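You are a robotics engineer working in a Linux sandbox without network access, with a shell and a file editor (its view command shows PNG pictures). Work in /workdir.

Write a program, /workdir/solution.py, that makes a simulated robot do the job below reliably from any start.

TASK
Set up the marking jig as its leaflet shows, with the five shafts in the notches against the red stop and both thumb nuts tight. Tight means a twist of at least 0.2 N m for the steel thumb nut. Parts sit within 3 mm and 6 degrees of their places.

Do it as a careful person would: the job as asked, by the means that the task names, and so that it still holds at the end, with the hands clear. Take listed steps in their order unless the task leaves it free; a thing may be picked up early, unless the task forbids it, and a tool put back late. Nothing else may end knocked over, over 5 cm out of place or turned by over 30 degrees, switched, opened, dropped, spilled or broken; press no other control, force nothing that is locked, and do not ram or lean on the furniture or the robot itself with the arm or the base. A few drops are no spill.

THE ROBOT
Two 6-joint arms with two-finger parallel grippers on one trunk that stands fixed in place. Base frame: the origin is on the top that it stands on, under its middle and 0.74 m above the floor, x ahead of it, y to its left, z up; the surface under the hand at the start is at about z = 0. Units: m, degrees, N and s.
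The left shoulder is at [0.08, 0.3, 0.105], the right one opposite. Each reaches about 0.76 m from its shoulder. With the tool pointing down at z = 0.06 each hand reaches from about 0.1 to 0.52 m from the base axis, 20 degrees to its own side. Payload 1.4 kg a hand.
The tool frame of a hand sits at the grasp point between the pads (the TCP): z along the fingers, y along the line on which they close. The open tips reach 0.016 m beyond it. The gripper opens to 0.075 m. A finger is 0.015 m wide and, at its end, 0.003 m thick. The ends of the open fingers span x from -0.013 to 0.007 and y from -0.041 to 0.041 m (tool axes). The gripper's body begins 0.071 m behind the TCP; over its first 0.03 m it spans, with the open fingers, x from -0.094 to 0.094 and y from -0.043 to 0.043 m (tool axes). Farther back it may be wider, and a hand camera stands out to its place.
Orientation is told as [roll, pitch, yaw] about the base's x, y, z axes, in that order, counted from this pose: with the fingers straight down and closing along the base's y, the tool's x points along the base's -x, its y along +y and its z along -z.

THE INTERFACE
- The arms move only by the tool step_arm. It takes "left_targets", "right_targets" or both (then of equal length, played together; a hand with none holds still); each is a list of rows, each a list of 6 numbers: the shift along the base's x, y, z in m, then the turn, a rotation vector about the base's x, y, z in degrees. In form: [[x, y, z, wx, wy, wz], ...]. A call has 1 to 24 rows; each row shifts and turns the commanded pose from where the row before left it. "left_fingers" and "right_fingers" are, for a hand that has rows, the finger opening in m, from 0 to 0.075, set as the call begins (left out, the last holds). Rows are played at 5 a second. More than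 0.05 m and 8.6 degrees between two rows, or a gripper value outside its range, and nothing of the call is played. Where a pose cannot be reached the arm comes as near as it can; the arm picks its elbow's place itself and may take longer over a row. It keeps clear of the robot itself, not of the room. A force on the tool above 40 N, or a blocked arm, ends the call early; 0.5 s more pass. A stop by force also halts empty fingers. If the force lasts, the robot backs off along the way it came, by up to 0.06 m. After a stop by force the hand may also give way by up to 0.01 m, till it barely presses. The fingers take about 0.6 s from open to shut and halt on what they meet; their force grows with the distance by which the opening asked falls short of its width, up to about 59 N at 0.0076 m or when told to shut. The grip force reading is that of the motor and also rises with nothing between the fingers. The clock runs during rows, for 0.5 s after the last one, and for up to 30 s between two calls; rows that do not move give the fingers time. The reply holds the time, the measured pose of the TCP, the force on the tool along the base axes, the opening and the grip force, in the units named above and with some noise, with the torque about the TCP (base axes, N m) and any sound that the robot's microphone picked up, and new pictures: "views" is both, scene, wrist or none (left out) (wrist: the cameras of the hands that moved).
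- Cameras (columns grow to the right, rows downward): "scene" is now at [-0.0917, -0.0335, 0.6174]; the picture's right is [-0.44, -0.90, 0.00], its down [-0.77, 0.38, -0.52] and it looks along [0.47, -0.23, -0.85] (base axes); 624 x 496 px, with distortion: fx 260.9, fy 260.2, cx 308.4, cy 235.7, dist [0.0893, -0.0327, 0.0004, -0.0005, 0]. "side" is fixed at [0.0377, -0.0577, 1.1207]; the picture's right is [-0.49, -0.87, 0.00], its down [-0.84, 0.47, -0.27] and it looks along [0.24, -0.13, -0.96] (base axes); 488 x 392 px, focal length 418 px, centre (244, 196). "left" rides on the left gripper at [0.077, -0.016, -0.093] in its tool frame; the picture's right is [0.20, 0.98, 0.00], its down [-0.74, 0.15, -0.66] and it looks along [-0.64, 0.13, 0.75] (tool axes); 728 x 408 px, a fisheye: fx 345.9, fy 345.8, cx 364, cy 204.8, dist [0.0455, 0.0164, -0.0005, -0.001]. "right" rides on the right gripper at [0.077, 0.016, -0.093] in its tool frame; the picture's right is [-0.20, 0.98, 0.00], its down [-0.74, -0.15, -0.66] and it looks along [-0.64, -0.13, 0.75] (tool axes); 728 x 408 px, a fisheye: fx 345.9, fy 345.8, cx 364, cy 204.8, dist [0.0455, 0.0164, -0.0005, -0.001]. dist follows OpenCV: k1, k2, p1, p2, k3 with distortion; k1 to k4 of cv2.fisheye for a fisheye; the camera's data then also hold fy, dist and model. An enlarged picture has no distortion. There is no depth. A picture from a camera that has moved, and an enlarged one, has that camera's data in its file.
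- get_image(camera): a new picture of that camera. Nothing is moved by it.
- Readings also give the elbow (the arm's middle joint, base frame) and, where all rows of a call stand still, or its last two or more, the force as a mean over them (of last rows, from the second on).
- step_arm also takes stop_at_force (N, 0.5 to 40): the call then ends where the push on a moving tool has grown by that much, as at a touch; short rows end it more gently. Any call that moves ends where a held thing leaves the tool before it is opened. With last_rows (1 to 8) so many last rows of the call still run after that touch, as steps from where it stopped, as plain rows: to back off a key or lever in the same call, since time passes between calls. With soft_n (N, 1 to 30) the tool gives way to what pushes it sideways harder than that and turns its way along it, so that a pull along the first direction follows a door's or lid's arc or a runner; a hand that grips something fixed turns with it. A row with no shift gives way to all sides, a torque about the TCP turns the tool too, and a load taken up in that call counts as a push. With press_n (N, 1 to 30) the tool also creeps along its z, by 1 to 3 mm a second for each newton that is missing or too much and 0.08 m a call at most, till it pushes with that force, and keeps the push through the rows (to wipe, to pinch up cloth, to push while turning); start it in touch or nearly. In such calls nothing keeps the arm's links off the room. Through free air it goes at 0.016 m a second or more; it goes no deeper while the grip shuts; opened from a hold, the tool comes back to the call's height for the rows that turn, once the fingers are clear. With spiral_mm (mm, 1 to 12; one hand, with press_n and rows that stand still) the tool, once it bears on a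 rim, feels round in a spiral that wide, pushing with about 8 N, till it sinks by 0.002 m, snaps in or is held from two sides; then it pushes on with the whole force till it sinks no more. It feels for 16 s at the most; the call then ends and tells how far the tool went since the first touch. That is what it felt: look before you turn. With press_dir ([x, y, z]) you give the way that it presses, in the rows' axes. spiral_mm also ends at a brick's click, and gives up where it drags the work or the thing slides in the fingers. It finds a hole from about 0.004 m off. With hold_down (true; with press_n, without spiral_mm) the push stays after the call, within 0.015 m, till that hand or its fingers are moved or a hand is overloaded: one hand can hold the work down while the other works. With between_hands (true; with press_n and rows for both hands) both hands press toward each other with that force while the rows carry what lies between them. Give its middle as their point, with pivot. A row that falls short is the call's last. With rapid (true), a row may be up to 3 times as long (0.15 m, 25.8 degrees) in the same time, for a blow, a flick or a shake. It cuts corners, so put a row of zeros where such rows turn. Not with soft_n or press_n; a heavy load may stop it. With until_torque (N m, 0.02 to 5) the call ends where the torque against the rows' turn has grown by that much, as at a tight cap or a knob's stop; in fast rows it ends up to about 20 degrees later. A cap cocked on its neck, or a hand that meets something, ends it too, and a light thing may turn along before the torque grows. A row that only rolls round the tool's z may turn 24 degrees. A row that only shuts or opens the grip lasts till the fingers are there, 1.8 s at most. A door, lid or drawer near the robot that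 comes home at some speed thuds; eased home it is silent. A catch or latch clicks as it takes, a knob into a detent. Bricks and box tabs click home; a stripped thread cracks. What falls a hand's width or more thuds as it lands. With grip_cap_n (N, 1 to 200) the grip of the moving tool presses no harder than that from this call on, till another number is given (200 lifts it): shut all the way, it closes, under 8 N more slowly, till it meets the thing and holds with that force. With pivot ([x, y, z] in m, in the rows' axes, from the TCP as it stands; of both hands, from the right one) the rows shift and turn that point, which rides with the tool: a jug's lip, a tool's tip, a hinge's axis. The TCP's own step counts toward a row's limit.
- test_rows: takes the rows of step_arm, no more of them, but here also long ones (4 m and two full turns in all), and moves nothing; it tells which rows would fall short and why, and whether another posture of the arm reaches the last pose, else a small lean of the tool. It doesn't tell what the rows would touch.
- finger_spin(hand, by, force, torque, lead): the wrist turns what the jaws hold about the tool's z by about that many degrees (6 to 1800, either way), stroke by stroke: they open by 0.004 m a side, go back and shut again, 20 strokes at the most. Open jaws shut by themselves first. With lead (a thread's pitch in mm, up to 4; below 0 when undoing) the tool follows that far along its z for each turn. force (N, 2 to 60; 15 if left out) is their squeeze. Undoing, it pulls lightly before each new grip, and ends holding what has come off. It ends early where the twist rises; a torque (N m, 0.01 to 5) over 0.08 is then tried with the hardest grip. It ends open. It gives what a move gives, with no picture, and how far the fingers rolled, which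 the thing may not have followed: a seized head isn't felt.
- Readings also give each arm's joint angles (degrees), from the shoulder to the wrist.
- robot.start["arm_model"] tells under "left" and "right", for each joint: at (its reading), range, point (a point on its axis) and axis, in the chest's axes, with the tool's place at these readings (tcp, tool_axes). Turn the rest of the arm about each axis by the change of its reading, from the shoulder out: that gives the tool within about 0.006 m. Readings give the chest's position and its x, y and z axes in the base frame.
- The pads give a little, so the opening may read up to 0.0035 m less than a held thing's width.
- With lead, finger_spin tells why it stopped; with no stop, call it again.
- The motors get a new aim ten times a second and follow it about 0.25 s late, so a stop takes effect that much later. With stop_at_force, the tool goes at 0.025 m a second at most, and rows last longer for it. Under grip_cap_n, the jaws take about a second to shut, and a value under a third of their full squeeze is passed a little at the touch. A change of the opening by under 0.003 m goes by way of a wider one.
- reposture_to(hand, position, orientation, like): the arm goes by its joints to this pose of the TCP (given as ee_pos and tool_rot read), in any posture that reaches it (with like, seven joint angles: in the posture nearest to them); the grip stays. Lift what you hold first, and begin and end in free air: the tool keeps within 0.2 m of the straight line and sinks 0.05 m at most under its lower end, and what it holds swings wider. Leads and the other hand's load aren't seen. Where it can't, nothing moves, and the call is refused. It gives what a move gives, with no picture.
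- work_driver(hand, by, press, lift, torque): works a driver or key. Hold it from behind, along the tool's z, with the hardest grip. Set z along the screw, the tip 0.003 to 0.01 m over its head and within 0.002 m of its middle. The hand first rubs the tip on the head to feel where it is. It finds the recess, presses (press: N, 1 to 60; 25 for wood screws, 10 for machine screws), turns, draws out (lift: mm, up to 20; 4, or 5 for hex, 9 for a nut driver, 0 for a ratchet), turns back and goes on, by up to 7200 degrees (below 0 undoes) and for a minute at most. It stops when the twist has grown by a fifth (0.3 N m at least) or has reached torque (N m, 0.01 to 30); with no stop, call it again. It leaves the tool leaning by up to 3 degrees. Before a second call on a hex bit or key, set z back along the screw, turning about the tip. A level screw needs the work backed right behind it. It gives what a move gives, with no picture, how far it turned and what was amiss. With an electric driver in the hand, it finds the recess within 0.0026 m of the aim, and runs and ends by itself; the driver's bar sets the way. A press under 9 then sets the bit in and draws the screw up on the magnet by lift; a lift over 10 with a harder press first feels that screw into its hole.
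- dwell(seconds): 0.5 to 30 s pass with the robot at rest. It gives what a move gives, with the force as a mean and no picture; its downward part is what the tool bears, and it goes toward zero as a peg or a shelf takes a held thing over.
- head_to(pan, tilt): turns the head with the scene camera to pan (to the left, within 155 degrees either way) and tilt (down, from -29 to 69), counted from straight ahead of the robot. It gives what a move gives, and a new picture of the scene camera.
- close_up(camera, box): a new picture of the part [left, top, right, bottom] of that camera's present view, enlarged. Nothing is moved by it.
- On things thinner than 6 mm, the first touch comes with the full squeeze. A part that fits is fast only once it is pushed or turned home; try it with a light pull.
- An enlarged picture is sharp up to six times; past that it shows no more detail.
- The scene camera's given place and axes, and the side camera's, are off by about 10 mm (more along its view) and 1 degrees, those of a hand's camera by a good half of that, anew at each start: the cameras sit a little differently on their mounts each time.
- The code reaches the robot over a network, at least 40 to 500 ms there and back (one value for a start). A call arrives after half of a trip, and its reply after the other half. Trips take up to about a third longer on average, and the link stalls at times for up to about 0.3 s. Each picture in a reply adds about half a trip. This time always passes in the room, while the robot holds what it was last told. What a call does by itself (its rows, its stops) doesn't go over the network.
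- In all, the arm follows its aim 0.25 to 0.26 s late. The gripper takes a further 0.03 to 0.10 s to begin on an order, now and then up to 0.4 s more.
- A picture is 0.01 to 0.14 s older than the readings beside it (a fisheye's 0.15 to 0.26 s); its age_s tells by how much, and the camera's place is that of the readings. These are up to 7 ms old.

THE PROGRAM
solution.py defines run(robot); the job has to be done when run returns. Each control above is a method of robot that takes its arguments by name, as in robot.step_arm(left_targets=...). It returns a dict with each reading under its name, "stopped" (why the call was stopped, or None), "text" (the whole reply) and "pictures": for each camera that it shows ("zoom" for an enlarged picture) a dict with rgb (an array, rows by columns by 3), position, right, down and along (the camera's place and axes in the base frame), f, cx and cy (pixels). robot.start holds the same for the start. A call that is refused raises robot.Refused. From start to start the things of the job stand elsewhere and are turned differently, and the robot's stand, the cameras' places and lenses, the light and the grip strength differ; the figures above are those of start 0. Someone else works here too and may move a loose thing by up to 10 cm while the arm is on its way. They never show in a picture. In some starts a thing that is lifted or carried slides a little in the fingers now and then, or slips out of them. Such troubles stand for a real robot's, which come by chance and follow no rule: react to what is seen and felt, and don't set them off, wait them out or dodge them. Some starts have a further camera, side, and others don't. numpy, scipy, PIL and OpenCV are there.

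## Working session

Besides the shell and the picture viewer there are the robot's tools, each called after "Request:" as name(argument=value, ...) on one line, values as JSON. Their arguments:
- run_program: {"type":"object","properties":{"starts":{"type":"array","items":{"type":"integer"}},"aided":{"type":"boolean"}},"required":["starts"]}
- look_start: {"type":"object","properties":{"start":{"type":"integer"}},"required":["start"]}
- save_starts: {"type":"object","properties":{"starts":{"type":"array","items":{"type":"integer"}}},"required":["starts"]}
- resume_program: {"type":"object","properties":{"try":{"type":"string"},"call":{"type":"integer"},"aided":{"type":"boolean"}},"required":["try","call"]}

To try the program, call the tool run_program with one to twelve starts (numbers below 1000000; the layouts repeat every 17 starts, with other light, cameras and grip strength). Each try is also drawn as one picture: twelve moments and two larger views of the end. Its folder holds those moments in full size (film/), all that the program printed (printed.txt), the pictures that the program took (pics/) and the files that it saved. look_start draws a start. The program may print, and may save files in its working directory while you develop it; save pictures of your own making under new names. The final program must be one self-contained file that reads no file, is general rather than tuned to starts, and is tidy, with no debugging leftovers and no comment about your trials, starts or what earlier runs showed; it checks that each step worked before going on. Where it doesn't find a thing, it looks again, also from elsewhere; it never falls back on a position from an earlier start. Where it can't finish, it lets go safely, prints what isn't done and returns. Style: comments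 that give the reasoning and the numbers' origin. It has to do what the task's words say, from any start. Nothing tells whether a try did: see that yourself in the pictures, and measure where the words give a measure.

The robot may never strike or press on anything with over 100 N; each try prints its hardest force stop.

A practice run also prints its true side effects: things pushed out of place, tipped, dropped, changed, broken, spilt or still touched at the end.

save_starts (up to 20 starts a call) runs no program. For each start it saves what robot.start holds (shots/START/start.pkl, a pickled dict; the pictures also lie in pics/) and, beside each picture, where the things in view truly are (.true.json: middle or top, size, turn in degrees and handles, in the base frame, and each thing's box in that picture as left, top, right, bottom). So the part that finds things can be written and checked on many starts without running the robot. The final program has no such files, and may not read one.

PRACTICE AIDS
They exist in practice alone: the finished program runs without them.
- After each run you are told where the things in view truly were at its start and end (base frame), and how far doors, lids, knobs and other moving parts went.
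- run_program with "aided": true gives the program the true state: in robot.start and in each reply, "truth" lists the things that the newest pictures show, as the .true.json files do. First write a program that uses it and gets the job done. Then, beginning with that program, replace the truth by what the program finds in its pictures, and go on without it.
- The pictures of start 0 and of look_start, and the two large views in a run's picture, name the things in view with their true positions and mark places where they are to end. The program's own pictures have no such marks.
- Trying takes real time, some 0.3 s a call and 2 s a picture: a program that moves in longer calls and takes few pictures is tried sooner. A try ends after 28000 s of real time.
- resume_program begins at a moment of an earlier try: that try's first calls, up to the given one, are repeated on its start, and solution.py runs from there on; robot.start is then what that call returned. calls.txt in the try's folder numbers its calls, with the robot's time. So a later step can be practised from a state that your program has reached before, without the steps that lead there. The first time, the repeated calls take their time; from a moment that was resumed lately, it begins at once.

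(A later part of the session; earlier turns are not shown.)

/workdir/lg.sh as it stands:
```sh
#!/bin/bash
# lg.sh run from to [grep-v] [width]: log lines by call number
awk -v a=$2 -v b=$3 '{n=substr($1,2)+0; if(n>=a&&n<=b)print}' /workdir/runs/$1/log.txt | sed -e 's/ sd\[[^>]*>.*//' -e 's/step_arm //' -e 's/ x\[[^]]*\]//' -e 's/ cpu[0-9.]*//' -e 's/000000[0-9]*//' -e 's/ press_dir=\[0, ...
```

Request:
resume_program(try="036_start216", call=113, aided=true)

```text
start 216: the program ran to its end; ended at 583 s after 168 calls; force stops 0; side effects: none; picture: runs/037_start216/film.png
truly, at the start (base frame, m): jig plate middle [0.265, -0.009, 0.033], turned -1.0 degrees; locating dowel middle [0.413, 0.371, 0.021], turned -98.0 degrees; brass sleeve middle [0.323, 0.414, 0.016], turned -122.0 degrees; notched rail middle [0.24, -0.304, 0.011], turned -33.0 degrees; locating dowel middle [0.468, 0.363, 0.021], turned -98.0 degrees; brass sleeve middle [0.18, 0.344, 0.016], turned -29.0 degrees; notched rail middle [0.194, -0.181, 0.011], turned 166.0 degrees; red stop middle [0.428, -0.22, 0.014], turned -60.0 degrees; clamp bar middle [0.453, 0.004, 0.006], turned -88.0 degrees; steel shaft middle [0.204, 0.46, 0.006], turned -26.0 degrees; steel shaft middle [0.299, 0.269, 0.02], turned -92.0 degrees; steel shaft middle [0.298, 0.237, 0.02], turned -92.0 degrees; steel shaft middle [0.297, 0.205, 0.02], turned -92.0 degrees; steel shaft middle [0.105, 0.148, 0.006], turned 82.0 degrees; steel thumb nut middle [0.353, 0.151, 0.01], turned 173.0 degrees; steel thumb nut middle [0.442, 0.24, 0.024], turned -70.0 degrees
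truly, at the end (base frame, m): jig plate middle [0.265, -0.009, 0.033], turned -1.0 degrees; locating dowel middle [0.221, 0.045, 0.022], turned -170.0 degrees; brass sleeve middle [0.323, 0.414, 0.016], turned -122.0 degrees; notched rail middle [0.24, -0.304, 0.011], turned -33.0 degrees; locating dowel middle [0.311, 0.043, 0.022], turned -81.0 degrees; brass sleeve middle [0.18, 0.344, 0.016], turned -29.0 degrees; notched rail middle [0.194, -0.181, 0.011], turned 166.0 degrees; red stop middle [0.427, -0.217, 0.014], turned -60.0 degrees; clamp bar middle [0.453, 0.004, 0.006], turned -88.0 degrees; steel shaft middle [0.204, 0.46, 0.006], turned -26.0 degrees; steel shaft middle [0.299, 0.269, 0.02], turned -92.0 degrees; steel shaft middle [0.298, 0.237, 0.02], turned -92.0 degrees; steel shaft middle [0.297, 0.205, 0.02], turned -92.0 degrees; steel shaft middle [0.105, 0.148, 0.006], turned 82.0 degrees; steel thumb nut middle [0.353, 0.151, 0.01], turned 173.0 degrees; steel thumb nut middle [0.442, 0.24, 0.024], turned -70.0 degrees
At the dowel: the dowel is not where it was.
At the dowel: the dowel is not where it was.
```

```bash
cd /workdir; ./lg.sh 037_start216 113 400 'THINGS\|orient\|SAVED' 230 | cut -c1-230 | head -150
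```

```text
[113] LEG dowel left cost6.6 last=True from[383 91 4] tilt11 to[310 40 25] tilt30 grip[-13 0 14]
[114] . f=0.018 l12[68.1 -0.3 -332.6 0.2 80.9 -0.2] ->[318.7 300.3 183.2][0.2 -30.3 -0.1] F[2 -0 3] M[0.00 0.02 0.02] w17.9 
[115] . f=0.018 l10[67.2 -206.0 -86.2 -9.0 32.9 10.7] ->[385.6 94.1 93.9][-5.3 3.1 13.8] F[-2 1 -1] M[0.02 -0.01 0.01] w17.9 
[116] see rack s0.74 n394 z1.3 off[-0.0 -0.8 0.2 -0.1 0.0 -0.0]
[116] see plate s0.81 n286 z0.6 off[0.0 0.0 -0.0 0.0 0.0 0.0]
[116] see board s0.87 n290 z1.4 off[0.1 -0.0 -0.0 0.0 0.0 -0.0]
[116] identify 0.80(0.77)@83 0.80(0.77)@95 0.77(0.74)@97 0.76(0.76)@68 0.75(0.75)@69 0.75(0.72)@84 0.74(0.71)@84
[116] see dowel s0.76 n54 z0.4 off[0.4 0.3 -0.1 0.0 -0.2 0.2]
[116] look tool[394.2 96.4 95.0] dowel@plate[111.9 111.3 4.4] z[0.947 0.312 0.071] TRUE[112.1 111.0 4.0] tilt90
[117] .  l3[0.9 -0.2 -55.8 1.8 3.7 0.2] ->[386.0 94.2 40.4][-2.9 6.4 14.5] F[-3 2 1] M[0.01 -0.05 0.03] w17.9 
[118] see rack s0.77 n311 z0.9 off[0.2 -0.0 0.2 -0.0 0.0 0.0]
[118] see board s0.90 n225 z1.0 off[-0.1 0.1 -0.2 -0.0 0.0 0.0]
[118] see plate s0.80 n199 z0.7 off[0.0 0.1 -0.1 0.0 0.0 0.0]
[118] identify 0.79(0.76)@86 0.76(0.73)@94 0.75(0.72)@87 0.74(0.75)@66 0.72(0.72)@100 0.69(0.71)@67 0.52(0.63)@22
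[118] see dowel s0.79 n57 z0.3 off[-0.0 0.1 -0.2 -0.0 0.0 -0.0]
[118] PICK
[118] look tool[394.6 95.2 43.4] dowel@plate[111.8 111.4 4.2] z[0.948 0.312 0.070] TRUE[112.1 111.0 4.0] tilt90
[119] .  l4[1.9 0.2 -26.4 0.1 -0.1 -0.2] ->[388.1 93.4 14.7][-2.8 6.4 14.5] F[2 -1 0] M[0.02 0.01 0.03] w17.9 
[120] . f=0.0 l3 ->[387.6 93.9 14.4][-2.8 6.6 14.4] F[-1 -1 1] M[0.01 -0.04 0.01] w6.4 
[121] .  l5[0.3 -0.2 23.5 -0.1 -0.3 0.0] ->[386.9 94.0 29.6][-2.4 7.1 14.0] F[-1 0 -1] M[-0.03 0.00 -0.03] w6.4 
[122] .  l2[0.5 0.5 8.7 -0.2 -0.4 0.5] ->[387.4 94.6 40.3][-2.8 6.5 14.4] F[-2 0 -2] M[0.00 -0.02 0.04] w6.4 
[122] ERECT
[123] .  l14[-75.2 -79.6 62.4 -9.6 -43.9 -59.0] ->[312.8 15.1 104.8][1.5 -35.3 -48.7] F[1 -1 0] M[0.00 0.04 0.02] w6.4 
[124] see dowel* s0.82 n42 z1.0 off[0.3 -0.0 0.0 1.2 0.9 -0.1]
[124] see rail s0.82 n102 z0.8 off[-0.5 0.2 -0.6 0.1 0.1 -0.0]
[124] see bar s0.85 n276 z0.8 off[0.1 -0.0 0.3 0.1 -0.1 0.0]
[124] see plate s0.77 n360 z1.8 off[0.3 -0.4 0.2 0.1 -0.0 0.0]
[124] look tool[323.5 26.3 91.5] held[10.1 0.1 16.7] z[-0.97 -0.01 -0.24] dowel@plate[52.8 45.3 71.9] z[0.512 -0.515 0.688] TRUE[52.2 45.9 72.0] tilt49
[125] .  l4[-1.1 -0.1 -38.4 -0.7 -1.1 0.2] ->[311.5 14.8 68.8][2.2 -37.2 -49.1] F[3 -2 1] M[0.05 0.08 -0.03] w6.4 
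[126] see dowel* s0.85 n42 z0.3 off[-0.0 0.0 0.1 0.0 -0.0 -0.0]
[126] see stop s0.83 n72 z0.4 off[-0.1 -0.1 0.0 0.0 -0.0 -0.0]
[126] see bar s0.90 n261 z0.5 off[-0.0 0.2 -0.1 0.0 -0.1 0.0]
[126] see plate s0.84 n352 z0.9 off[-0.1 -0.2 -0.3 0.0 -0.0 0.0]
[126] look tool[322.7 25.8 54.6] held[10.1 0.1 16.6] z[-0.97 -0.01 -0.24] dowel@plate[52.8 44.6 35.3] z[0.490 -0.505 0.711] TRUE[52.2 44.9 35.0] tilt47
[127] .  l3[0.0 0.0 -13.8 -0.1 -0.1 -0.0] ->[311.8 14.6 59.9][2.2 -37.5 -49.1] F[-1 0 5] M[0.04 0.12 -0.02] w6.4 
[128] . grip_cap_n=5 f=0.0 l3 ->[312.4 14.1 59.3][2.2 -37.8 -49.1] F[-0 -0 2] M[0.05 0.05 0.01] w7.2 
[129] .  l10[-18.8 20.2 2.4 -0.3 -0.3 -0.0] ->[299.1 27.5 63.6][2.2 -40.0 -49.1] F[1 -1 2] M[0.00 -0.06 0.00] w7.2 
[130] . grip_cap_n=200 f=0.0 l3 ->[299.2 27.9 63.5][2.2 -39.9 -49.0] F[1 -2 1] M[0.02 0.03 0.01] w6.5 
[130] LET_GO
[131] . f=0.018 l3 ->[296.8 30.2 61.5][2.2 -39.1 -49.0] F[1 -1 1] M[-0.03 -0.04 0.05] w17.5 
[132] .  l3[0.5 0.5 36.4 -0.1 0.0 -0.0] ->[293.2 35.0 90.2][2.2 -37.5 -49.0] F[0 0 -1] M[-0.01 -0.04 0.00] w17.5 
[132] CONFIRM
[133] see plate s0.68 n427 z0.5 off[0.2 -0.0 -0.2 0.0 0.0 -0.0]
[133] see rail s0.75 n104 z0.8 off[-0.0 0.0 -0.2 0.0 0.0 -0.0]
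[133] see bar s0.77 n245 z0.6 off[-0.0 0.1 0.0 -0.0 -0.1 -0.0]
[133] see dowel s0.64 n33 z2.1 off[-1.3 1.7 -6.5 1.5 -3.5 -0.0]
[133] SITS False 7.0
[133] LEG dowel right cost0.1 last=True from[314 36 15] tilt4 to[315 34 22] tilt0 grip[-1 -1 18]
[133] look tool[303.4 45.9 75.7] dowel@plate[43.7 54.6 15.5] z[-0.059 -0.028 0.998] TRUE[43.1 54.8 20.0] tilt90
[134] .  l24[-22.5 264.8 393.6 4.7 -67.3 47.7] ->[271.7 302.5 485.4][179.2 -76.4 -178.6] F[-0 0 4] M[0.01 0.10 0.03] w17.5 
[135] .  l1[-23.8 -0.0 26.8 0.0 -6.7 -0.0] ->[248.4 301.2 511.3][178.6 -69.8 -178.1] F[0 -2 -1] M[0.02 0.03 0.04] w17.5 
[136] . f=0.018 r12[69.2 1.0 -329.4 0.4 80.8 0.4] ->[318.5 -299.9 184.5][-0.1 -30.4 -0.1] F[2 1 4] M[0.02 0.06 -0.02] w18.2 
[137] . f=0.018 r19[-3.7 333.0 -73.3 -23.8 19.7 100.8] ->[313.7 33.7 109.8][-1.1 -1.7 102.3] F[0 -1 -0] M[0.01 0.00 -0.01] w18.2 
[138] see rack s0.53 n65 z0.9 off[0.6 -0.1 0.2 -0.1 -0.0 -0.2]
[138] see bar s0.94 n307 z2.0 off[0.4 2.2 -0.2 -0.2 0.0 0.6]
[138] see plate s0.76 n340 z1.2 off[-0.1 0.5 -0.5 0.0 -0.1 0.0]
[138] LEG dowel left cost0.1 last=True from[314 36 15] tilt4 to[315 34 22] tilt0 grip[0 1 18]
[138] look tool[317.5 23.5 108.4] plate@plate[0.0 0.0 0.0] z[0.000 -0.000 1.000] TRUE[0.0 -0.0 33.0] tilt0
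[139] .  r24[20.6 -335.9 119.5 42.6 -18.9 -96.6] ->[332.6 -303.0 225.5][0.1 -42.8 0.1] F[-1 0 -2] M[0.01 0.07 -0.06] w18.2 
[140] .  r10[-87.8 0.1 282.1 -0.1 -66.7 0.0] ->[247.9 -303.8 507.2][-178.6 -70.5 178.3] F[1 1 -4] M[-0.04 -0.08 -0.11] w18.2 
[141] . f=0.018 l12[68.4 -1.2 -330.3 -0.6 80.8 0.4] ->[317.9 298.7 185.3][-0.5 -30.8 0.4] F[-2 -1 -2] M[-0.03 -0.05 -0.03] w17.5 
[142] . f=0.018 l17[-17.2 -275.2 -68.3 27.4 15.5 -90.3] ->[298.1 23.3 115.5][7.3 -1.6 -93.2] F[-1 1 -1] M[0.00 0.05 0.02] w17.5 
[143] see plate s0.76 n612 z1.3 off[0.1 0.5 0.1 -0.1 -0.1 -0.0]
[143] see rail s0.71 n203 z0.7 off[0.0 0.0 -0.1 -0.1 -0.0 0.0]
[143] see bar s0.86 n354 z1.2 off[0.2 -0.1 -0.3 0.0 0.1 0.0]
[143] identify 0.81(0.81)@114 0.80(0.80)@113 0.76(0.76)@99 0.76(0.76)@91 0.69(0.69)@57 0.66(0.66)@61 0.62(0.62)@12
[143] see dowel s0.00 n5 z0.0 off
[143] TROUBLE the dowel is not where it was
[143] RECOVER
[143] look tool[309.7 36.2 112.9] dowel@plate[45.0 49.8 9.2] z[-0.712 0.568 -0.413] TRUE[43.1 54.8 20.0] tilt90
[144] .  l24[41.3 275.8 225.0 -39.3 -41.7 87.1] ->[339.6 298.6 336.6][1.4 -69.7 -0.9] F[0 1 -4] M[0.01 -0.06 -0.03] w17.5 
[145] .  l6[-91.5 -0.1 173.1 0.1 -40.0 0.0] ->[249.0 301.4 509.8][177.7 -69.9 -176.7] F[0 1 -4] M[0.01 -0.01 -0.06] w17.5 
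[145] SURVEY
[146] . head_to pan=0 tilt=60 
[156] cand leaflet 0.12 s0.30 [378 710 0] z[0.00 -0.00 1.00]
[156] cand dowel 0.84 s0.79 [313 37 20] z[-0.66 0.75 -0.08]
[156] cand dowel 0.44 s0.51 [438 218 29] z[0.88 0.10 -0.46]
[156] cand dowel 0.43 s0.49 [262 209 25] z[0.04 -0.02 1.00]
[156] LEG dowel right cost6.4 last=True from[313 37 20] tilt18 to[309 39 25] tilt22 grip[-13 -0 -14]
[157] . f=0.018 r12[70.2 3.5 -328.1 1.6 80.4 3.0] ->[317.8 -299.7 184.5][0.8 -30.5 -1.0] F[3 -0 2] M[0.04 0.07 0.00] w18.2 
[158] . f=0.018 r23[1.5 339.3 -67.2 -9.8 12.1 133.9] ->[318.1 40.2 115.4][-1.3 -18.9 134.3] F[-1 -3 -1] M[-0.01 -0.03 -0.01] w18.2 
[159] see rack s0.59 n284 z1.0 off[-0.2 0.4 -0.0 0.2 0.1 0.0]
[159] see plate s0.82 n376 z0.7 off[-0.2 0.5 -0.5 0.0 0.0 -0.0]
[159] see nut s0.76 n83 z1.3 off[-0.5 -0.1 0.5 -0.1 0.0 0.0]
[159] identify 0.57(0.54)@99 0.53(0.50)@98 0.45(0.42)@90 0.45(0.45)@110 0.41(0.41)@138 0.41(0.41)@63 0.39(0.39)@63
[159] see dowel s0.47 n53 z0.9 off[-0.9 0.3 0.5 0.0 0.2 0.7]
[159] look tool[322.3 28.2 113.6] dowel@plate[42.3 55.4 20.6] z[-0.683 0.726 -0.080] TRUE[43.1 54.8 20.0] tilt90
[160] .  r3[-0.4 -0.8 -53.7 0.6 0.9 0.5] ->[315.8 38.9 59.3][-0.2 -19.8 134.7] F[-4 -4 -1] M[0.00 -0.04 0.00] w18.2 
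[161] see plate s0.81 n380 z2.0 off[0.6 0.2 -0.1 0.0 -0.0 -0.2]
[161] see rack s0.63 n172 z0.8 off[0.0 0.0 0.3 0.1 0.0 0.0]
[161] see nut s0.73 n91 z0.4 off[0.0 0.0 -0.0 -0.0 -0.1 0.0]
[161] identify 0.64(0.61)@99 0.59(0.56)@104 0.59(0.56)@99 0.57(0.54)@104 0.54(0.51)@91 0.47(0.56)@86 0.43(0.56)@66
[161] see dowel s0.50 n56 z0.6 off[-0.2 0.2 0.1 0.0 -0.1 0.6]
[161] PICK
[161] look tool[318.6 26.9 57.4] dowel@plate[42.1 55.5 20.7] z[-0.690 0.719 -0.080] TRUE[43.1 54.8 20.0] tilt90
[162] .  r2[1.9 0.8 1.5 0.5 -0.4 0.3] ->[317.1 40.2 60.7][-0.9 -19.8 135.3] F[0 1 -0] M[-0.02 -0.02 -0.02] w18.2 
[163] .  r4[1.1 -0.2 -27.6 -0.4 0.1 -0.0] ->[318.7 40.9 38.1][-1.1 -19.8 135.4] F[0 0 1] M[-0.01 0.00 -0.01] w18.2 
[164] .  r2[0.5 0.5 -1.1 0.0 -0.1 -0.2] ->[318.9 41.1 37.2][-1.1 -19.8 135.3] F[-1 -1 1] M[0.00 0.00 0.01] w18.2 
[165] . f=0.0 r3 ->[319.1 41.5 37.2][-1.3 -19.8 135.4] F[1 1 1] M[-0.05 0.02 -0.03] w6.5 
[166] .  r5[0.3 0.9 24.9 0.5 -0.4 0.0] ->[319.9 41.6 53.7][-1.4 -19.9 135.5] F[-1 -1 -0] M[-0.01 -0.06 -0.01] w6.5 
[167] .  r2[-1.7 -0.0 7.5 -0.2 0.1 0.1] ->[319.2 40.3 61.0][-1.4 -19.9 135.4] F[1 2 -2] M[0.11 -0.05 -0.01] w6.5 
[167] ERECT
[168] .  r10[3.4 -1.4 26.1 -27.3 -30.2 13.1] ->[322.8 41.0 93.4][0.5 20.5 148.2] F[1 -1 0] M[0.04 0.00 0.02] w6.5 
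[169] see dowel* s0.79 n32 z2.3 off[0.8 -0.0 -0.1 2.4 2.5 -0.7]
[169] see rack s0.67 n256 z1.2 off[-0.5 0.4 0.5 0.0 0.2 0.1]
[169] see bar s0.93 n269 z1.1 off[0.2 0.0 0.4 -0.0 -0.1 0.1]
[169] see plate s0.85 n480 z0.8 off[-0.2 -0.1 0.1 -0.0 -0.0 -0.0]
[169] look tool[326.3 30.2 92.5] held[-7.2 -0.4 18.4] z[-0.94 -0.02 0.33] dowel@plate[57.1 49.0 72.9] z[-0.616 0.427 -0.662] TRUE[57.2 48.0 73.0] tilt50
[170] .  r5[-3.1 -0.6 -39.6 -3.0 -2.5 0.8] ->[318.8 39.3 55.4][2.2 24.3 149.7] F[0 -0 1] M[-0.03 0.04 0.00] w6.5 
[171] see dowel* s0.95 n31 z1.9 off[-0.1 0.3 0.2 0.9 1.0 -0.9]
[171] see rack s0.73 n276 z1.9 off[-0.9 0.5 0.4 0.1 0.0 0.1]
[171] see bar s0.88 n263 z1.2 off[0.2 -0.0 0.3 -0.0 -0.0 0.0]
[171] see plate s0.82 n348 z0.5 off[-0.1 0.1 -0.1 0.0 0.0 -0.0]
[171] look tool[322.6 27.9 54.5] held[-7.4 -0.6 18.2] z[-0.95 -0.03 0.30] dowel@plate[54.5 45.8 35.1] z[-0.597 0.401 -0.695] TRUE[54.2 45.0 35.0] tilt46
[172] .  r2[-0.1 1.6 1.8 -0.4 -1.1 1.1] ->[318.9 40.1 54.1][2.1 25.6 150.3] F[1 -1 -0] M[0.00 0.00 -0.01] w6.5 
[173] .  r2[0.1 1.5 0.2 0.0 0.1 0.1] ->[319.7 41.9 55.7][1.9 25.5 150.4] F[-1 -2 -1] M[0.03 -0.03 -0.01] w6.5 
[174] .  r3[-0.2 -0.4 -16.0 -0.2 0.1 -0.0] ->[318.5 42.4 46.5][1.8 25.6 150.6] F[-0 2 3] M[0.00 0.13 -0.02] w6.5 
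[175] . grip_cap_n=5 f=0.0 r3 ->[318.4 42.2 46.3][1.9 25.8 150.7] F[0 0 2] M[0.00 0.09 0.04] w7.5 
[176] .  r10[-23.5 16.1 2.5 0.1 -0.1 -0.0] ->[300.9 55.2 50.5][1.5 27.4 150.7] F[1 -2 2] M[-0.08 -0.05 0.04] w7.5 
[177] . grip_cap_n=200 f=0.0 r3 ->[300.8 55.6 50.5][1.4 27.4 150.7] F[1 1 3] M[-0.02 0.02 0.00] w6.7 
[177] LET_GO
[178] . f=0.018 r3 ->[297.9 56.1 43.9][2.2 26.2 150.9] F[-2 -8 -1] M[0.03 -0.07 0.00] w17.7 
[179] .  r3[1.1 -0.7 34.9 0.1 -0.1 -0.2] ->[298.8 57.2 71.8][2.7 26.3 151.2] F[1 0 -1] M[0.00 -0.04 0.05] w17.7 
[179] CONFIRM
[180] see rack s0.76 n327 z0.9 off[-0.2 -0.2 0.4 -0.0 0.1 0.1]
[180] see plate s0.74 n406 z0.6 off[-0.0 -0.1 0.2 -0.0 -0.0 0.0]
[180] see bar s0.90 n217 z0.5 off[0.0 -0.0 0.0 -0.0 0.0 0.0]
[180] see dowel s0.55 n18 z0.9 off[0.8 -2.5 0.0 1.2 0.4 -0.0]
[180] SITS False 3.0
[180] LEG dowel left cost0.0 last=True from[315 32 22] tilt1 to[314 35 22] tilt0 grip[-1 0 18]
[180] look tool[302.8 47.1 70.6] dowel@plate[45.9 50.5 22.0] z[0.008 -0.021 1.000] TRUE[43.0 56.8 20.0] tilt90
[181] .  r24[12.0 -295.5 111.6 64.3 30.9 -100.4] ->[309.5 -237.5 186.9][-10.7 -29.0 37.9] F[-1 0 -3] M[-0.01 -0.11 0.04] w17.7 
[182] .  r17[-64.3 -61.8 327.6 9.0 -78.9 -32.9] ->[247.4 -301.0 512.5][179.5 -69.4 -179.9] F[0 1 2] M[0.00 0.13 -0.09] w17.7 
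[183] . f=0.018 l12[69.2 0.1 -331.2 0.1 81.1 1.6] ->[319.0 300.5 183.9][0.2 -30.1 0.1] F[2 -1 3] M[0.09 -0.02 0.03] w17.5 
[184] . f=0.018 l12[-15.1 -277.5 -63.2 3.4 24.2 -18.7] ->[302.7 21.3 119.9][-1.3 -4.8 -17.5] F[-1 1 -1] M[-0.03 -0.02 -0.01] w17.5 
[185] see rack s0.81 n365 z0.5 off[0.1 -0.2 0.0 -0.0 -0.0 -0.0]
[185] see plate s0.74 n317 z1.4 off[0.3 -0.1 0.1 -0.0 0.0 0.1]
[185] see bar s0.85 n174 z0.9 off[-0.0 -0.0 -0.2 0.0 0.1 -0.0]
[185] identify 0.77(0.77)@85 0.77(0.77)@89 0.72(0.72)@111 0.70(0.70)@119 0.68(0.68)@64 0.65(0.65)@86 0.65(0.62)@12
[185] see dowel s0.00 n7 z0.0 off
[185] TROUBLE the dowel is not where it was
[185] RECOVER
[185] look tool[313.3 30.4 119.4] dowel@plate[47.6 57.3 10.8] z[-0.861 0.503 0.075] TRUE[43.0 56.8 20.0] tilt90
[186] .  l23[-55.3 279.2 393.2 -6.2 -102.7 21.1] ->[247.0 302.8 510.1][-179.3 -70.1 -179.8] F[0 0 -3] M[0.03 -0.08 0.00] w17.5 
[186] SURVEY
[187] . head_to pan=0 tilt=60 
[197] cand leaflet 0.26 s0.32 [389 687 0] z[0.00 0.00 1.00]
[197] cand dowel 0.91 s0.85 [313 39 20] z[-0.85 0.53 0.03]
[197] cand dowel 0.44 s0.46 [437 217 30] z[0.89 0.06 -0.44]
[197] cand dowel 0.42 s0.48 [257 208 34] z[0.02 -0.01 1.00]
```

```bash
cd /workdir; ./lg.sh 037_start216 197 400 'THINGS\|orient\|SAVED\|see \|cand\|identify' 200 | cut -c1-200 | head -70; diff old/src_036/i_plan.py src/i_plan.py; diff old/src_036/h_bench.py src/h_bench.py
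```

```text
[197] LEG dowel right cost4.6 last=True from[313 39 20] tilt44 to[314 35 22] tilt45 grip[-11 0 18]
[198] . f=0.018 r12[70.8 1.7 -333.5 0.2 81.6 0.4] ->[317.0 -298.2 184.8][0.3 -30.4 -0.3] F[0 0 1] M[0.03 -0.07 0.02] w17.7 
[199] . f=0.018 r24[-8.1 338.5 -65.6 -76.7 19.6 125.3] ->[305.7 39.5 116.9][-6.9 39.0 139.5] F[1 -8 -2] M[0.12 0.07 0.00] w17.7 
[200] . f=0.018 r3[-13.8 18.5 -6.0 -3.8 -0.2 5.7] ->[292.0 58.1 110.5][-3.3 41.3 147.4] F[-1 -3 -0] M[0.05 -0.02 -0.06] w17.7 
[201] look tool[295.0 49.4 109.4] dowel@plate[43.7 57.3 19.9] z[-0.859 0.511 0.021] TRUE[43.0 56.8 20.0] tilt90
[202] .  r3[3.6 -0.9 -55.0 -4.3 1.7 0.0] ->[295.4 59.1 58.7][2.2 42.2 151.3] F[-1 1 0] M[-0.02 -0.04 -0.03] w17.7 
[203] PICK
[203] look tool[297.4 50.1 57.4] dowel@plate[43.6 57.1 20.0] z[-0.861 0.508 0.026] TRUE[43.0 56.8 20.0] tilt90
[204] .  r4[0.2 -1.7 -27.8 -0.2 0.6 -0.0] ->[296.6 57.3 33.8][3.1 42.4 151.9] F[-1 0 2] M[0.02 0.06 -0.04] w17.8 
[205] .  r2[-0.5 2.8 0.0 1.1 0.0 0.1] ->[296.7 57.6 33.8][3.1 42.3 152.2] F[-0 2 1] M[-0.03 0.03 -0.01] w17.7 
[206] .  r2[-0.4 2.1 -1.6 0.7 0.0 -0.2] ->[296.7 57.7 33.6][3.0 42.3 152.1] F[-2 -1 2] M[-0.02 0.04 -0.01] w17.8 
[207] . f=0.0 r3 ->[296.6 57.6 33.9][3.0 42.3 152.0] F[-1 -2 2] M[-0.06 0.04 0.04] w6.5 
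[208] .  r5[-0.2 -0.9 23.7 0.1 -0.0 0.0] ->[297.1 60.8 46.1][2.0 41.9 151.3] F[0 4 -2] M[0.07 -0.06 0.05] w6.5 
[209] .  r3[-0.4 -3.7 12.1 -1.0 -0.1 0.1] ->[296.4 57.2 57.0][3.4 41.9 152.2] F[1 3 0] M[-0.03 -0.01 0.00] w6.5 
[209] INSERT
[210] .  r24[10.1 -23.0 29.8 95.1 24.1 -60.9] ->[306.1 34.0 93.3][-1.4 -45.6 68.0] F[-1 0 1] M[-0.06 0.02 0.00] w6.5 
[211] look tool[307.3 23.8 91.1] held[2.8 -0.2 21.3] z[-0.70 -0.01 -0.72] dowel@plate[43.5 53.4 74.0] z[-0.003 -0.007 1.000] TRUE[43.1 52.8 75.0] tilt179
[212] .  r5[1.6 -0.3 -40.4 -0.9 0.3 -0.6] ->[307.1 33.5 53.3][-0.6 -44.7 66.9] F[-0 0 0] M[-0.02 0.03 0.02] w6.5 
[213] look tool[308.6 22.6 51.1] held[2.6 -0.1 21.3] z[-0.70 -0.00 -0.72] dowel@plate[45.1 51.9 33.8] z[0.003 0.007 1.000] TRUE[45.1 50.8 35.0] tilt178
[214] .  r2[-0.1 2.2 5.4 0.8 -0.2 0.4] ->[306.7 34.2 53.6][-0.5 -44.7 66.9] F[-1 -2 0] M[-0.02 -0.01 -0.01] w6.5 
[215] .  r2[2.1 -0.3 2.0 0.1 -0.2 -0.1] ->[308.2 35.1 55.7][-0.6 -45.0 67.0] F[-0 -0 -1] M[0.02 -0.02 -0.03] w6.5 
[216] .  r3[-1.0 -0.8 -18.2 -0.4 0.3 -0.0] ->[308.6 35.8 49.8][-0.6 -45.4 67.0] F[-2 -2 7] M[-0.13 0.04 -0.04] w6.5 
[217] . press_n=6 r4 ->[308.4 36.2 49.6][-0.5 -45.6 67.0] F[-1 -2 7] M[-0.10 0.01 -0.06] w6.5 
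[218] . press_n=10 spiral_mm=4 r4 ->[308.9 37.7 40.8][-0.2 -47.9 67.5] F[0 1 0] M[0.05 -0.06 -0.01] w6.5 STOPPED stopped in row 4 (right hand): it sank and bears again, or is held from two sides the r
[219] . press_n=5 r4 ->[309.4 37.3 40.3][-0.2 -47.9 67.5] F[1 2 4] M[0.02 0.02 -0.06] w6.5 
[220] LET_GO
[220] look tool[310.5 26.6 38.0] plate@plate[0.0 0.0 0.0] z[0.000 0.000 1.000] TRUE[0.0 -0.0 33.0] tilt0
[221] . f=0.018 r3 ->[308.8 37.8 40.5][-0.2 -47.9 67.6] F[-0 0 -1] M[0.01 -0.01 0.01] w17.7 
[222] .  r3[-0.6 -0.3 36.7 0.0 -0.0 -0.1] ->[308.6 36.5 65.8][-0.4 -47.3 67.4] F[-1 -1 -1] M[0.02 -0.05 0.00] w17.7 
[222] CONFIRM
[223] SITS True 0.2
[223] WHERE [('locating dowel', '[221.0 45.0 22.0]', 0), ('locating dowel', '[311.0 43.0 22.0]', 180)]
[223] RECOVER
[223] look tool[310.8 25.1 63.1] dowel@plate[45.1 53.0 22.2] z[-0.000 -0.001 1.000] TRUE[45.1 52.8 22.0] tilt180
[224] .  r24[13.1 -338.2 330.8 -13.2 -48.5 -68.3] ->[321.9 -301.0 397.8][-0.1 -83.4 -0.3] F[1 -0 -3] M[0.02 -0.06 0.06] w17.7 
[225] .  r4[-74.7 0.1 113.7 -0.0 -26.7 -0.0] ->[249.3 -302.0 511.9][179.9 -69.6 179.4] F[0 -1 0] M[0.05 -0.03 0.05] w17.7 
[225] SURVEY
[226] . head_to pan=0 tilt=60 
[236] WHERE [('clamp bar', '[453.0 4.0 6.0]', 0)]
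[236] DISLODGE
[237] . f=0.03 r12[68.9 2.9 -333.0 0.2 81.4 0.7] ->[317.2 -298.9 184.0][0.7 -30.2 -0.5] F[2 1 3] M[0.01 -0.01 -0.03] w29.8 
[238] . f=0.03 r14[133.1 301.5 -95.3 -3.1 12.0 33.2] ->[450.2 5.5 87.9][1.1 -17.3 32.7] F[-3 -2 0] M[0.00 0.00 -0.01] w29.8 
[239] look tool[453.6 -4.6 87.0] bar@plate[188.5 15.9 6.3] z[-0.005 0.001 1.000] TRUE[187.7 16.3 6.0] tilt0
[240] . f=0.0 r3 ->[449.6 4.9 88.0][1.1 -17.1 32.8] F[-2 -1 -0] M[0.01 0.00 -0.01] w0.0 
[241] .  r3[3.4 -3.1 -51.2 -1.2 1.3 0.1] ->[452.1 2.0 34.8][0.8 -15.1 32.7] F[2 1 1] M[0.00 0.06 -0.02] w0.0 
[242] .  r2[-0.8 1.9 -1.6 0.4 -0.3 0.3] ->[451.1 2.3 31.1][0.8 -15.2 33.1] F[2 2 2] M[-0.03 0.00 -0.02] w0.0 
[243] . press_n=10 r4 ->[451.0 2.5 30.5][0.8 -15.8 33.0] F[2 1 6] M[-0.07 0.09 -0.03] w0.0 
[244] . press_n=10 r9[-25.6 14.9 2.8 0.1 -0.3 -0.2] ->[447.0 6.0 29.8][-2.6 -19.4 33.0] F[3 -2 9] M[-0.15 0.11 0.05] w0.0 
[245] .  r3[17.9 -13.5 21.8 -0.9 -4.3 -1.0] ->[448.2 3.9 30.9][-2.9 -20.0 32.8] F[0 -0 2] M[-0.02 0.01 -0.02] w0.0 
[246] .  r3[0.8 -0.7 38.6 0.3 -0.3 -0.0] ->[447.4 1.0 61.4][-2.7 -19.3 32.7] F[8 8 2] M[-0.15 0.05 0.06] w0.0 
[246] RECOVER
[247] .  r24[-155.9 -302.1 391.6 7.4 -73.6 -31.8] ->[290.7 -298.5 451.5][-177.6 -83.6 177.8] F[1 -2 -5] M[-0.03 -0.03 0.06] w0.0 
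[248] .  r2[-44.2 0.1 54.9 -0.0 -13.3 0.0] ->[248.0 -299.7 506.5][-179.0 -70.6 179.0] F[1 -0 2] M[0.02 0.11 0.04] w0.0 
[248] SURVEY
[249] . head_to pan=0 tilt=60 
[259] WHERE [('red stop', '[428.0 -220.0 14.0]', 0)]
[259] DISLODGE
[260] . f=0.025 r12[69.9 -1.0 -327.2 -0.0 80.3 -0.8] ->[316.3 -299.0 185.1][-0.2 -30.7 0.5] F[-2 -1 -3] M[0.06 -0.08 0.00] w24.9 
[261] . f=0.025 r9[114.4 81.1 -82.2 -3.2 30.2 18.2] ->[429.6 -219.7 99.5][1.6 0.0 17.9] F[-0 -1 -1] M[-0.04 -0.04 -0.04] w24.9 
[262] look tool[432.1 -229.9 100.3] stop@plate[168.2 -207.8 13.4] z[-0.015 -0.002 1.000] TRUE[166.7 -208.1 14.0] tilt0
[263] . f=0.0 r3 ->[429.3 -219.5 100.0][1.6 0.2 18.0] F[-3 -1 0] M[-0.03 0.00 -0.03] w0.0 
[264] .  r3[-1.4 0.5 -47.1 -0.9 -0.8 -0.4] ->[427.0 -218.5 51.3][1.1 0.3 18.0] F[3 1 1] M[0.03 0.05 0.06] w0.0 
[265] .  r2[2.4 0.2 -7.0 -0.1 -0.6 -0.1] ->[430.3 -218.6 46.9][0.5 -0.5 17.9] F[0 0 0] M[0.04 0.04 0.00] w0.0 
[266] . press_n=10 r4 ->[430.9 -218.1 43.3][0.5 -0.7 17.9] F[5 1 8] M[0.02 0.10 0.01] w0.0 
[267] . press_n=10 r9[-16.3 26.1 -1.9 -0.0 0.3 0.1] ->[427.5 -210.7 42.8][-4.3 -3.3 18.3] F[3 -2 9] M[-0.19 0.06 0.07] w0.0 
[268] .  r3[11.3 -17.8 21.5 -3.4 -3.8 0.6] ->[428.1 -212.7 44.2][-4.6 -3.3 18.4] F[0 -0 1] M[-0.02 -0.03 -0.04] w0.0 
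[269] .  r3[0.4 -0.4 37.3 0.0 -0.1 0.0] ->[426.9 -213.1 73.9][-4.5 -2.5 18.4] F[1 -0 -2] M[-0.02 -0.05 0.02] w0.0 
[269] RECOVER
[270] .  r21[-180.0 -87.9 434.9 12.6 -105.0 -17.0] ->[248.9 -297.3 511.6][-179.1 -70.0 179.6] F[2 -1 -4] M[0.02 -0.10 0.10] w0.0 
[270] SURVEY
21a22
> PINCH = pose(10 * MM * Z)    # where a dowel is held, in its frame
94c95
<     def rate(self, hand, tools, rise):
---
>     def rate(self, hand, tools, rise, shut=False):
96c97
<         costs, width = np.full(len(tools), np.inf), girth(self.part)
---
>         costs, (width, opening) = np.full(len(tools), np.inf), (0, 0) if shut else (girth(self.part), span(self.part))
115c116
<         points = apply(tools[some], hand_points(span(self.part)))
---
>         points = apply(tools[some], hand_points(opening))
129,130c130,134
<     def table(self, T, rise):
<         """The tool's poses on a part at T, by heading and hold, and their costs for each hand."""
---
>     def table(self, T, rise, swing=0):
>         """The tool's poses on a part at T, by heading and hold, and their costs for each hand.
> 
>         With swing, a dowel has turned by that angle in the fingers since it was taken.
>         """
132c136
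<         tools = levelled(self.kind, T) @ turns[:, None] @ poses
---
>         tools = levelled(self.kind, T) @ turns[:, None] @ PINCH @ turned(1, swing) @ inverse(PINCH) @ poses
136c140
<     def options(self, T, rise, turning=False):
---
>     def options(self, T, rise, turning=False, swing=0):
138c142
<         tools, costs = self.table(T, rise)
---
>         tools, costs = self.table(T, rise, swing)
189c193,194
<         If need be, a sleeve is let go some mm early and slides down the rest of its stud.
---
>         If need be, a sleeve is let go some mm early and slides down the rest of its stud, and a dowel
>         that was taken lying is swung upright in the fingers by some degrees.
192c197,198
<         for early in (0, 15, 30) if seat.kind == "sleeve" else (0,):
---
>         makeshifts = {"sleeve": [(15, 0), (30, 0)], "dowel": [(0, -45), (0, 45)]}
>         for early, swing in [(0, 0)] + makeshifts.get(seat.kind, []):
194,195c200,201
<             rates, poses = self.options(T, (seat.travel + 8 - early) * MM, seat.kind == "nut")
<             rates = 1.5 * rates + early / 7
---
>             rates, poses = self.options(T, (seat.travel + 8 - early) * MM, seat.kind == "nut", swing * DEG)
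>             rates = 1.5 * rates + early / 7 + abs(swing) / 10
226a233,251
> 
>     def tug(self):
>         """The hand, the pose of its shut fingertips on the part, and the shift that drags that into the open."""
>         skin = apply(self.part.T, self.part.shape.skin(6 * MM))
>         headings = turned(2, np.arange(0, 360, 15) * DEG)
>         shifts = 30 * MM * headings[:, :3, 0]
>         ways = skin + np.linspace(0.25, 1, 4)[:, None, None, None] * shifts[:, None]
>         merit = (np.minimum(self.terrain.away()[tuple(self.terrain.cells(ways[-1]))].min(1), 25) * MM
>                  - 0.3 * np.linalg.norm(self.spots()[0] - self.part.at - shifts, axis=1))
>         merit[self.terrain.room(ways, -2).min((0, 2)) < -2 * MM] = -np.inf
>         leans = turned(1, np.array([0, -15, 15]) * DEG)[:, None]
>         tools = pose((*self.part.at[:2], skin[:, 2].max())) @ headings @ leans @ DOWN @ pose(-15.8 * MM * Z)
>         tools, shift = tools.reshape(-1, 4, 4), shifts[merit.argmax()]
>         costs = np.array([self.rate(hand, tools, 25 * MM, True) + self.rate(hand, shifted(tools, shift), 25 * MM, True)
>                           for hand in self.hands])
>         if merit.max() == -np.inf or costs.min() == np.inf:
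>             return None
>         side, best = np.unravel_index(costs.argmin(), costs.shape)
>         return self.hands[side], tools[best], shift
67c67
<     "shaft": Kind(5, "steel", 180, ((0, 90, 0), (0, 78, 0.04), (0, 102, 0.04))),
---
>     "shaft": Kind(5, "steel", 180, ((0, 90, 0), (0, 78, 0.04), (0, 102, 0.04), (0, 55, 0.07), (0, 125, 0.07))),
71c71
<     "dowel": Kind(2, "steel", 180, ((0, 0, 0), (0, 90, 0.02))),
---
>     "dowel": Kind(2, "steel", 180, ((0, 0, 0), (0, 90, 0.02), (0, 62, 0.06), (0, 118, 0.06))),
107a108
>         self.losses = collections.defaultdict(list)    # for each kind, where a hand has lost one
164a166,167
>         if body.handled:
>             self.losses[body.kind].append(body.at)
187,188c190,191
<     def identify(self, view, nut):
<         """From afar a nut looks much the same whichever way up it is. So from near, every way is tried.
---
>     def identify(self, view, part):
>         """From afar a nut or a dowel looks much the same whichever way it lies. So from near, every way is tried.
190c193
<         Its faces are circles, which two tilts show alike. But the wrong tilt changes with the
---
>         A nut's faces are circles, which two tilts show alike. But the wrong tilt changes with the
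195c198,199
<             return A[:3, 2] @ B[:3, 2] > np.cos(12 * DEG)
---
>             cosine = A[:3, 2] @ B[:3, 2]
>             return (cosine if nut else abs(cosine)) > np.cos(12 * DEG)
199,209c203,214
<             past = [max([-0.15] + [lead for lead, other in look if same(T, other)]) for look in nut.verdicts[-3:]]
<             prior = 0.09 * same(T, nut.T) if held else 0.03 * same(T, nut.T) + 0.08 * (abs(T[2, 2]) > 0.97)
<             return merit + sum(past) + prior
< 
<         held = nut.parent is view.carrier
<         doubt = self.belief.between(nut, view.carrier) + spread(2 if held else (7, 7, 2), 9)
<         ways = [pose(nut.at) @ turned(2, heading * DEG) @ turned(1, tilt * DEG)
<                 for _, tilt, _ in KINDS["nut"].attitudes for heading in range(0, 360, 30 if tilt % 180 else 360)]
<         others, found = self.but(nut), []
<         for T in [nut.T] + [T for T in ways if not held or abs(T[:3, 2] @ view.carrier.T[:3, 1]) < 0.3]:
<             seen = view.locate(nut.shape, T, doubt, others, tries=2000, keep=2)
---
>             past = [max([-0.15] + [lead for lead, other in look if same(T, other)]) for look in part.verdicts[-3:]]
>             flat = nut and not held and abs(T[2, 2]) > 0.97
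>             return merit + sum(past) + (0.09 if held else 0.03) * same(T, part.T) + 0.08 * flat
> 
>         held, nut = part.parent is view.carrier, part.kind == "nut"
>         doubt = self.belief.between(part, view.carrier) + spread(2 if held else (7, 7, 2), 9)
>         ways = [pose(part.at) @ turned(2, heading * DEG) @ turned(1, tilt * DEG)
>                 for _, tilt, _ in KINDS[part.kind].attitudes
>                 for heading in range(0, KINDS[part.kind].turn, 30 if tilt % 180 else 360)]
>         others, found = self.but(part), []
>         for T in [part.T] + [T for T in ways if not held or abs(T[:3, 2] @ view.carrier.T[:3, 1]) < 0.3]:
>             seen = view.locate(part.shape, T, doubt, others, tries=2000, keep=2)
213,214c218,219
<         nut.verdicts.append([(merit - top, T) for merit, T in found])
<         if not same(best, nut.T):
---
>         part.verdicts.append([(merit - top, T) for merit, T in found])
>         if not same(best, part.T):
216,218c221,223
<             ground, lowest = (apply(T, nut.shape.hull)[:, 2].min() for T in (nut.T, best))
<             nut.T = best if held else shifted(best, sight * (ground - lowest) / sight[2])
<             self.belief.rehang(nut, nut.parent, spread(2 if held else (2, 2, 0.5), 6))
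---
>             ground, lowest = (apply(T, part.shape.hull)[:, 2].min() for T in (part.T, best))
>             part.T = best if held else shifted(best, sight * (ground - lowest) / sight[2])
>             self.belief.rehang(part, part.parent, spread(2 if held else (2, 2, 0.5), 6))
346,347c351,355
<             if kind not in FIXTURES and not terrain.bears(shape, seen.T):
<                 cost += 0.15
---
>             if kind not in FIXTURES:    # it neither floats nor sinks into what it lies on
>                 sunk = -terrain.room(apply(seen.T, shape.skin(4 * MM)), -2).min() / MM
>                 cost += 0.15 * (not terrain.bears(shape, seen.T)) + 0.02 * max(sunk - 2, 0) * (kind not in RODS)
>             if self.losses[kind]:    # what falls seldom gets farther than 10 cm
>                 cost += min(np.linalg.norm((self.losses[kind] - seen.T[:3, 3])[:, :2], axis=1).min(), 0.3) - 0.1
414a423
>         heights[(points[..., 1] < view.AREA[0, 1]) | (points[..., 1] > view.AREA[1, 1])] = 120    # it is not seen
```

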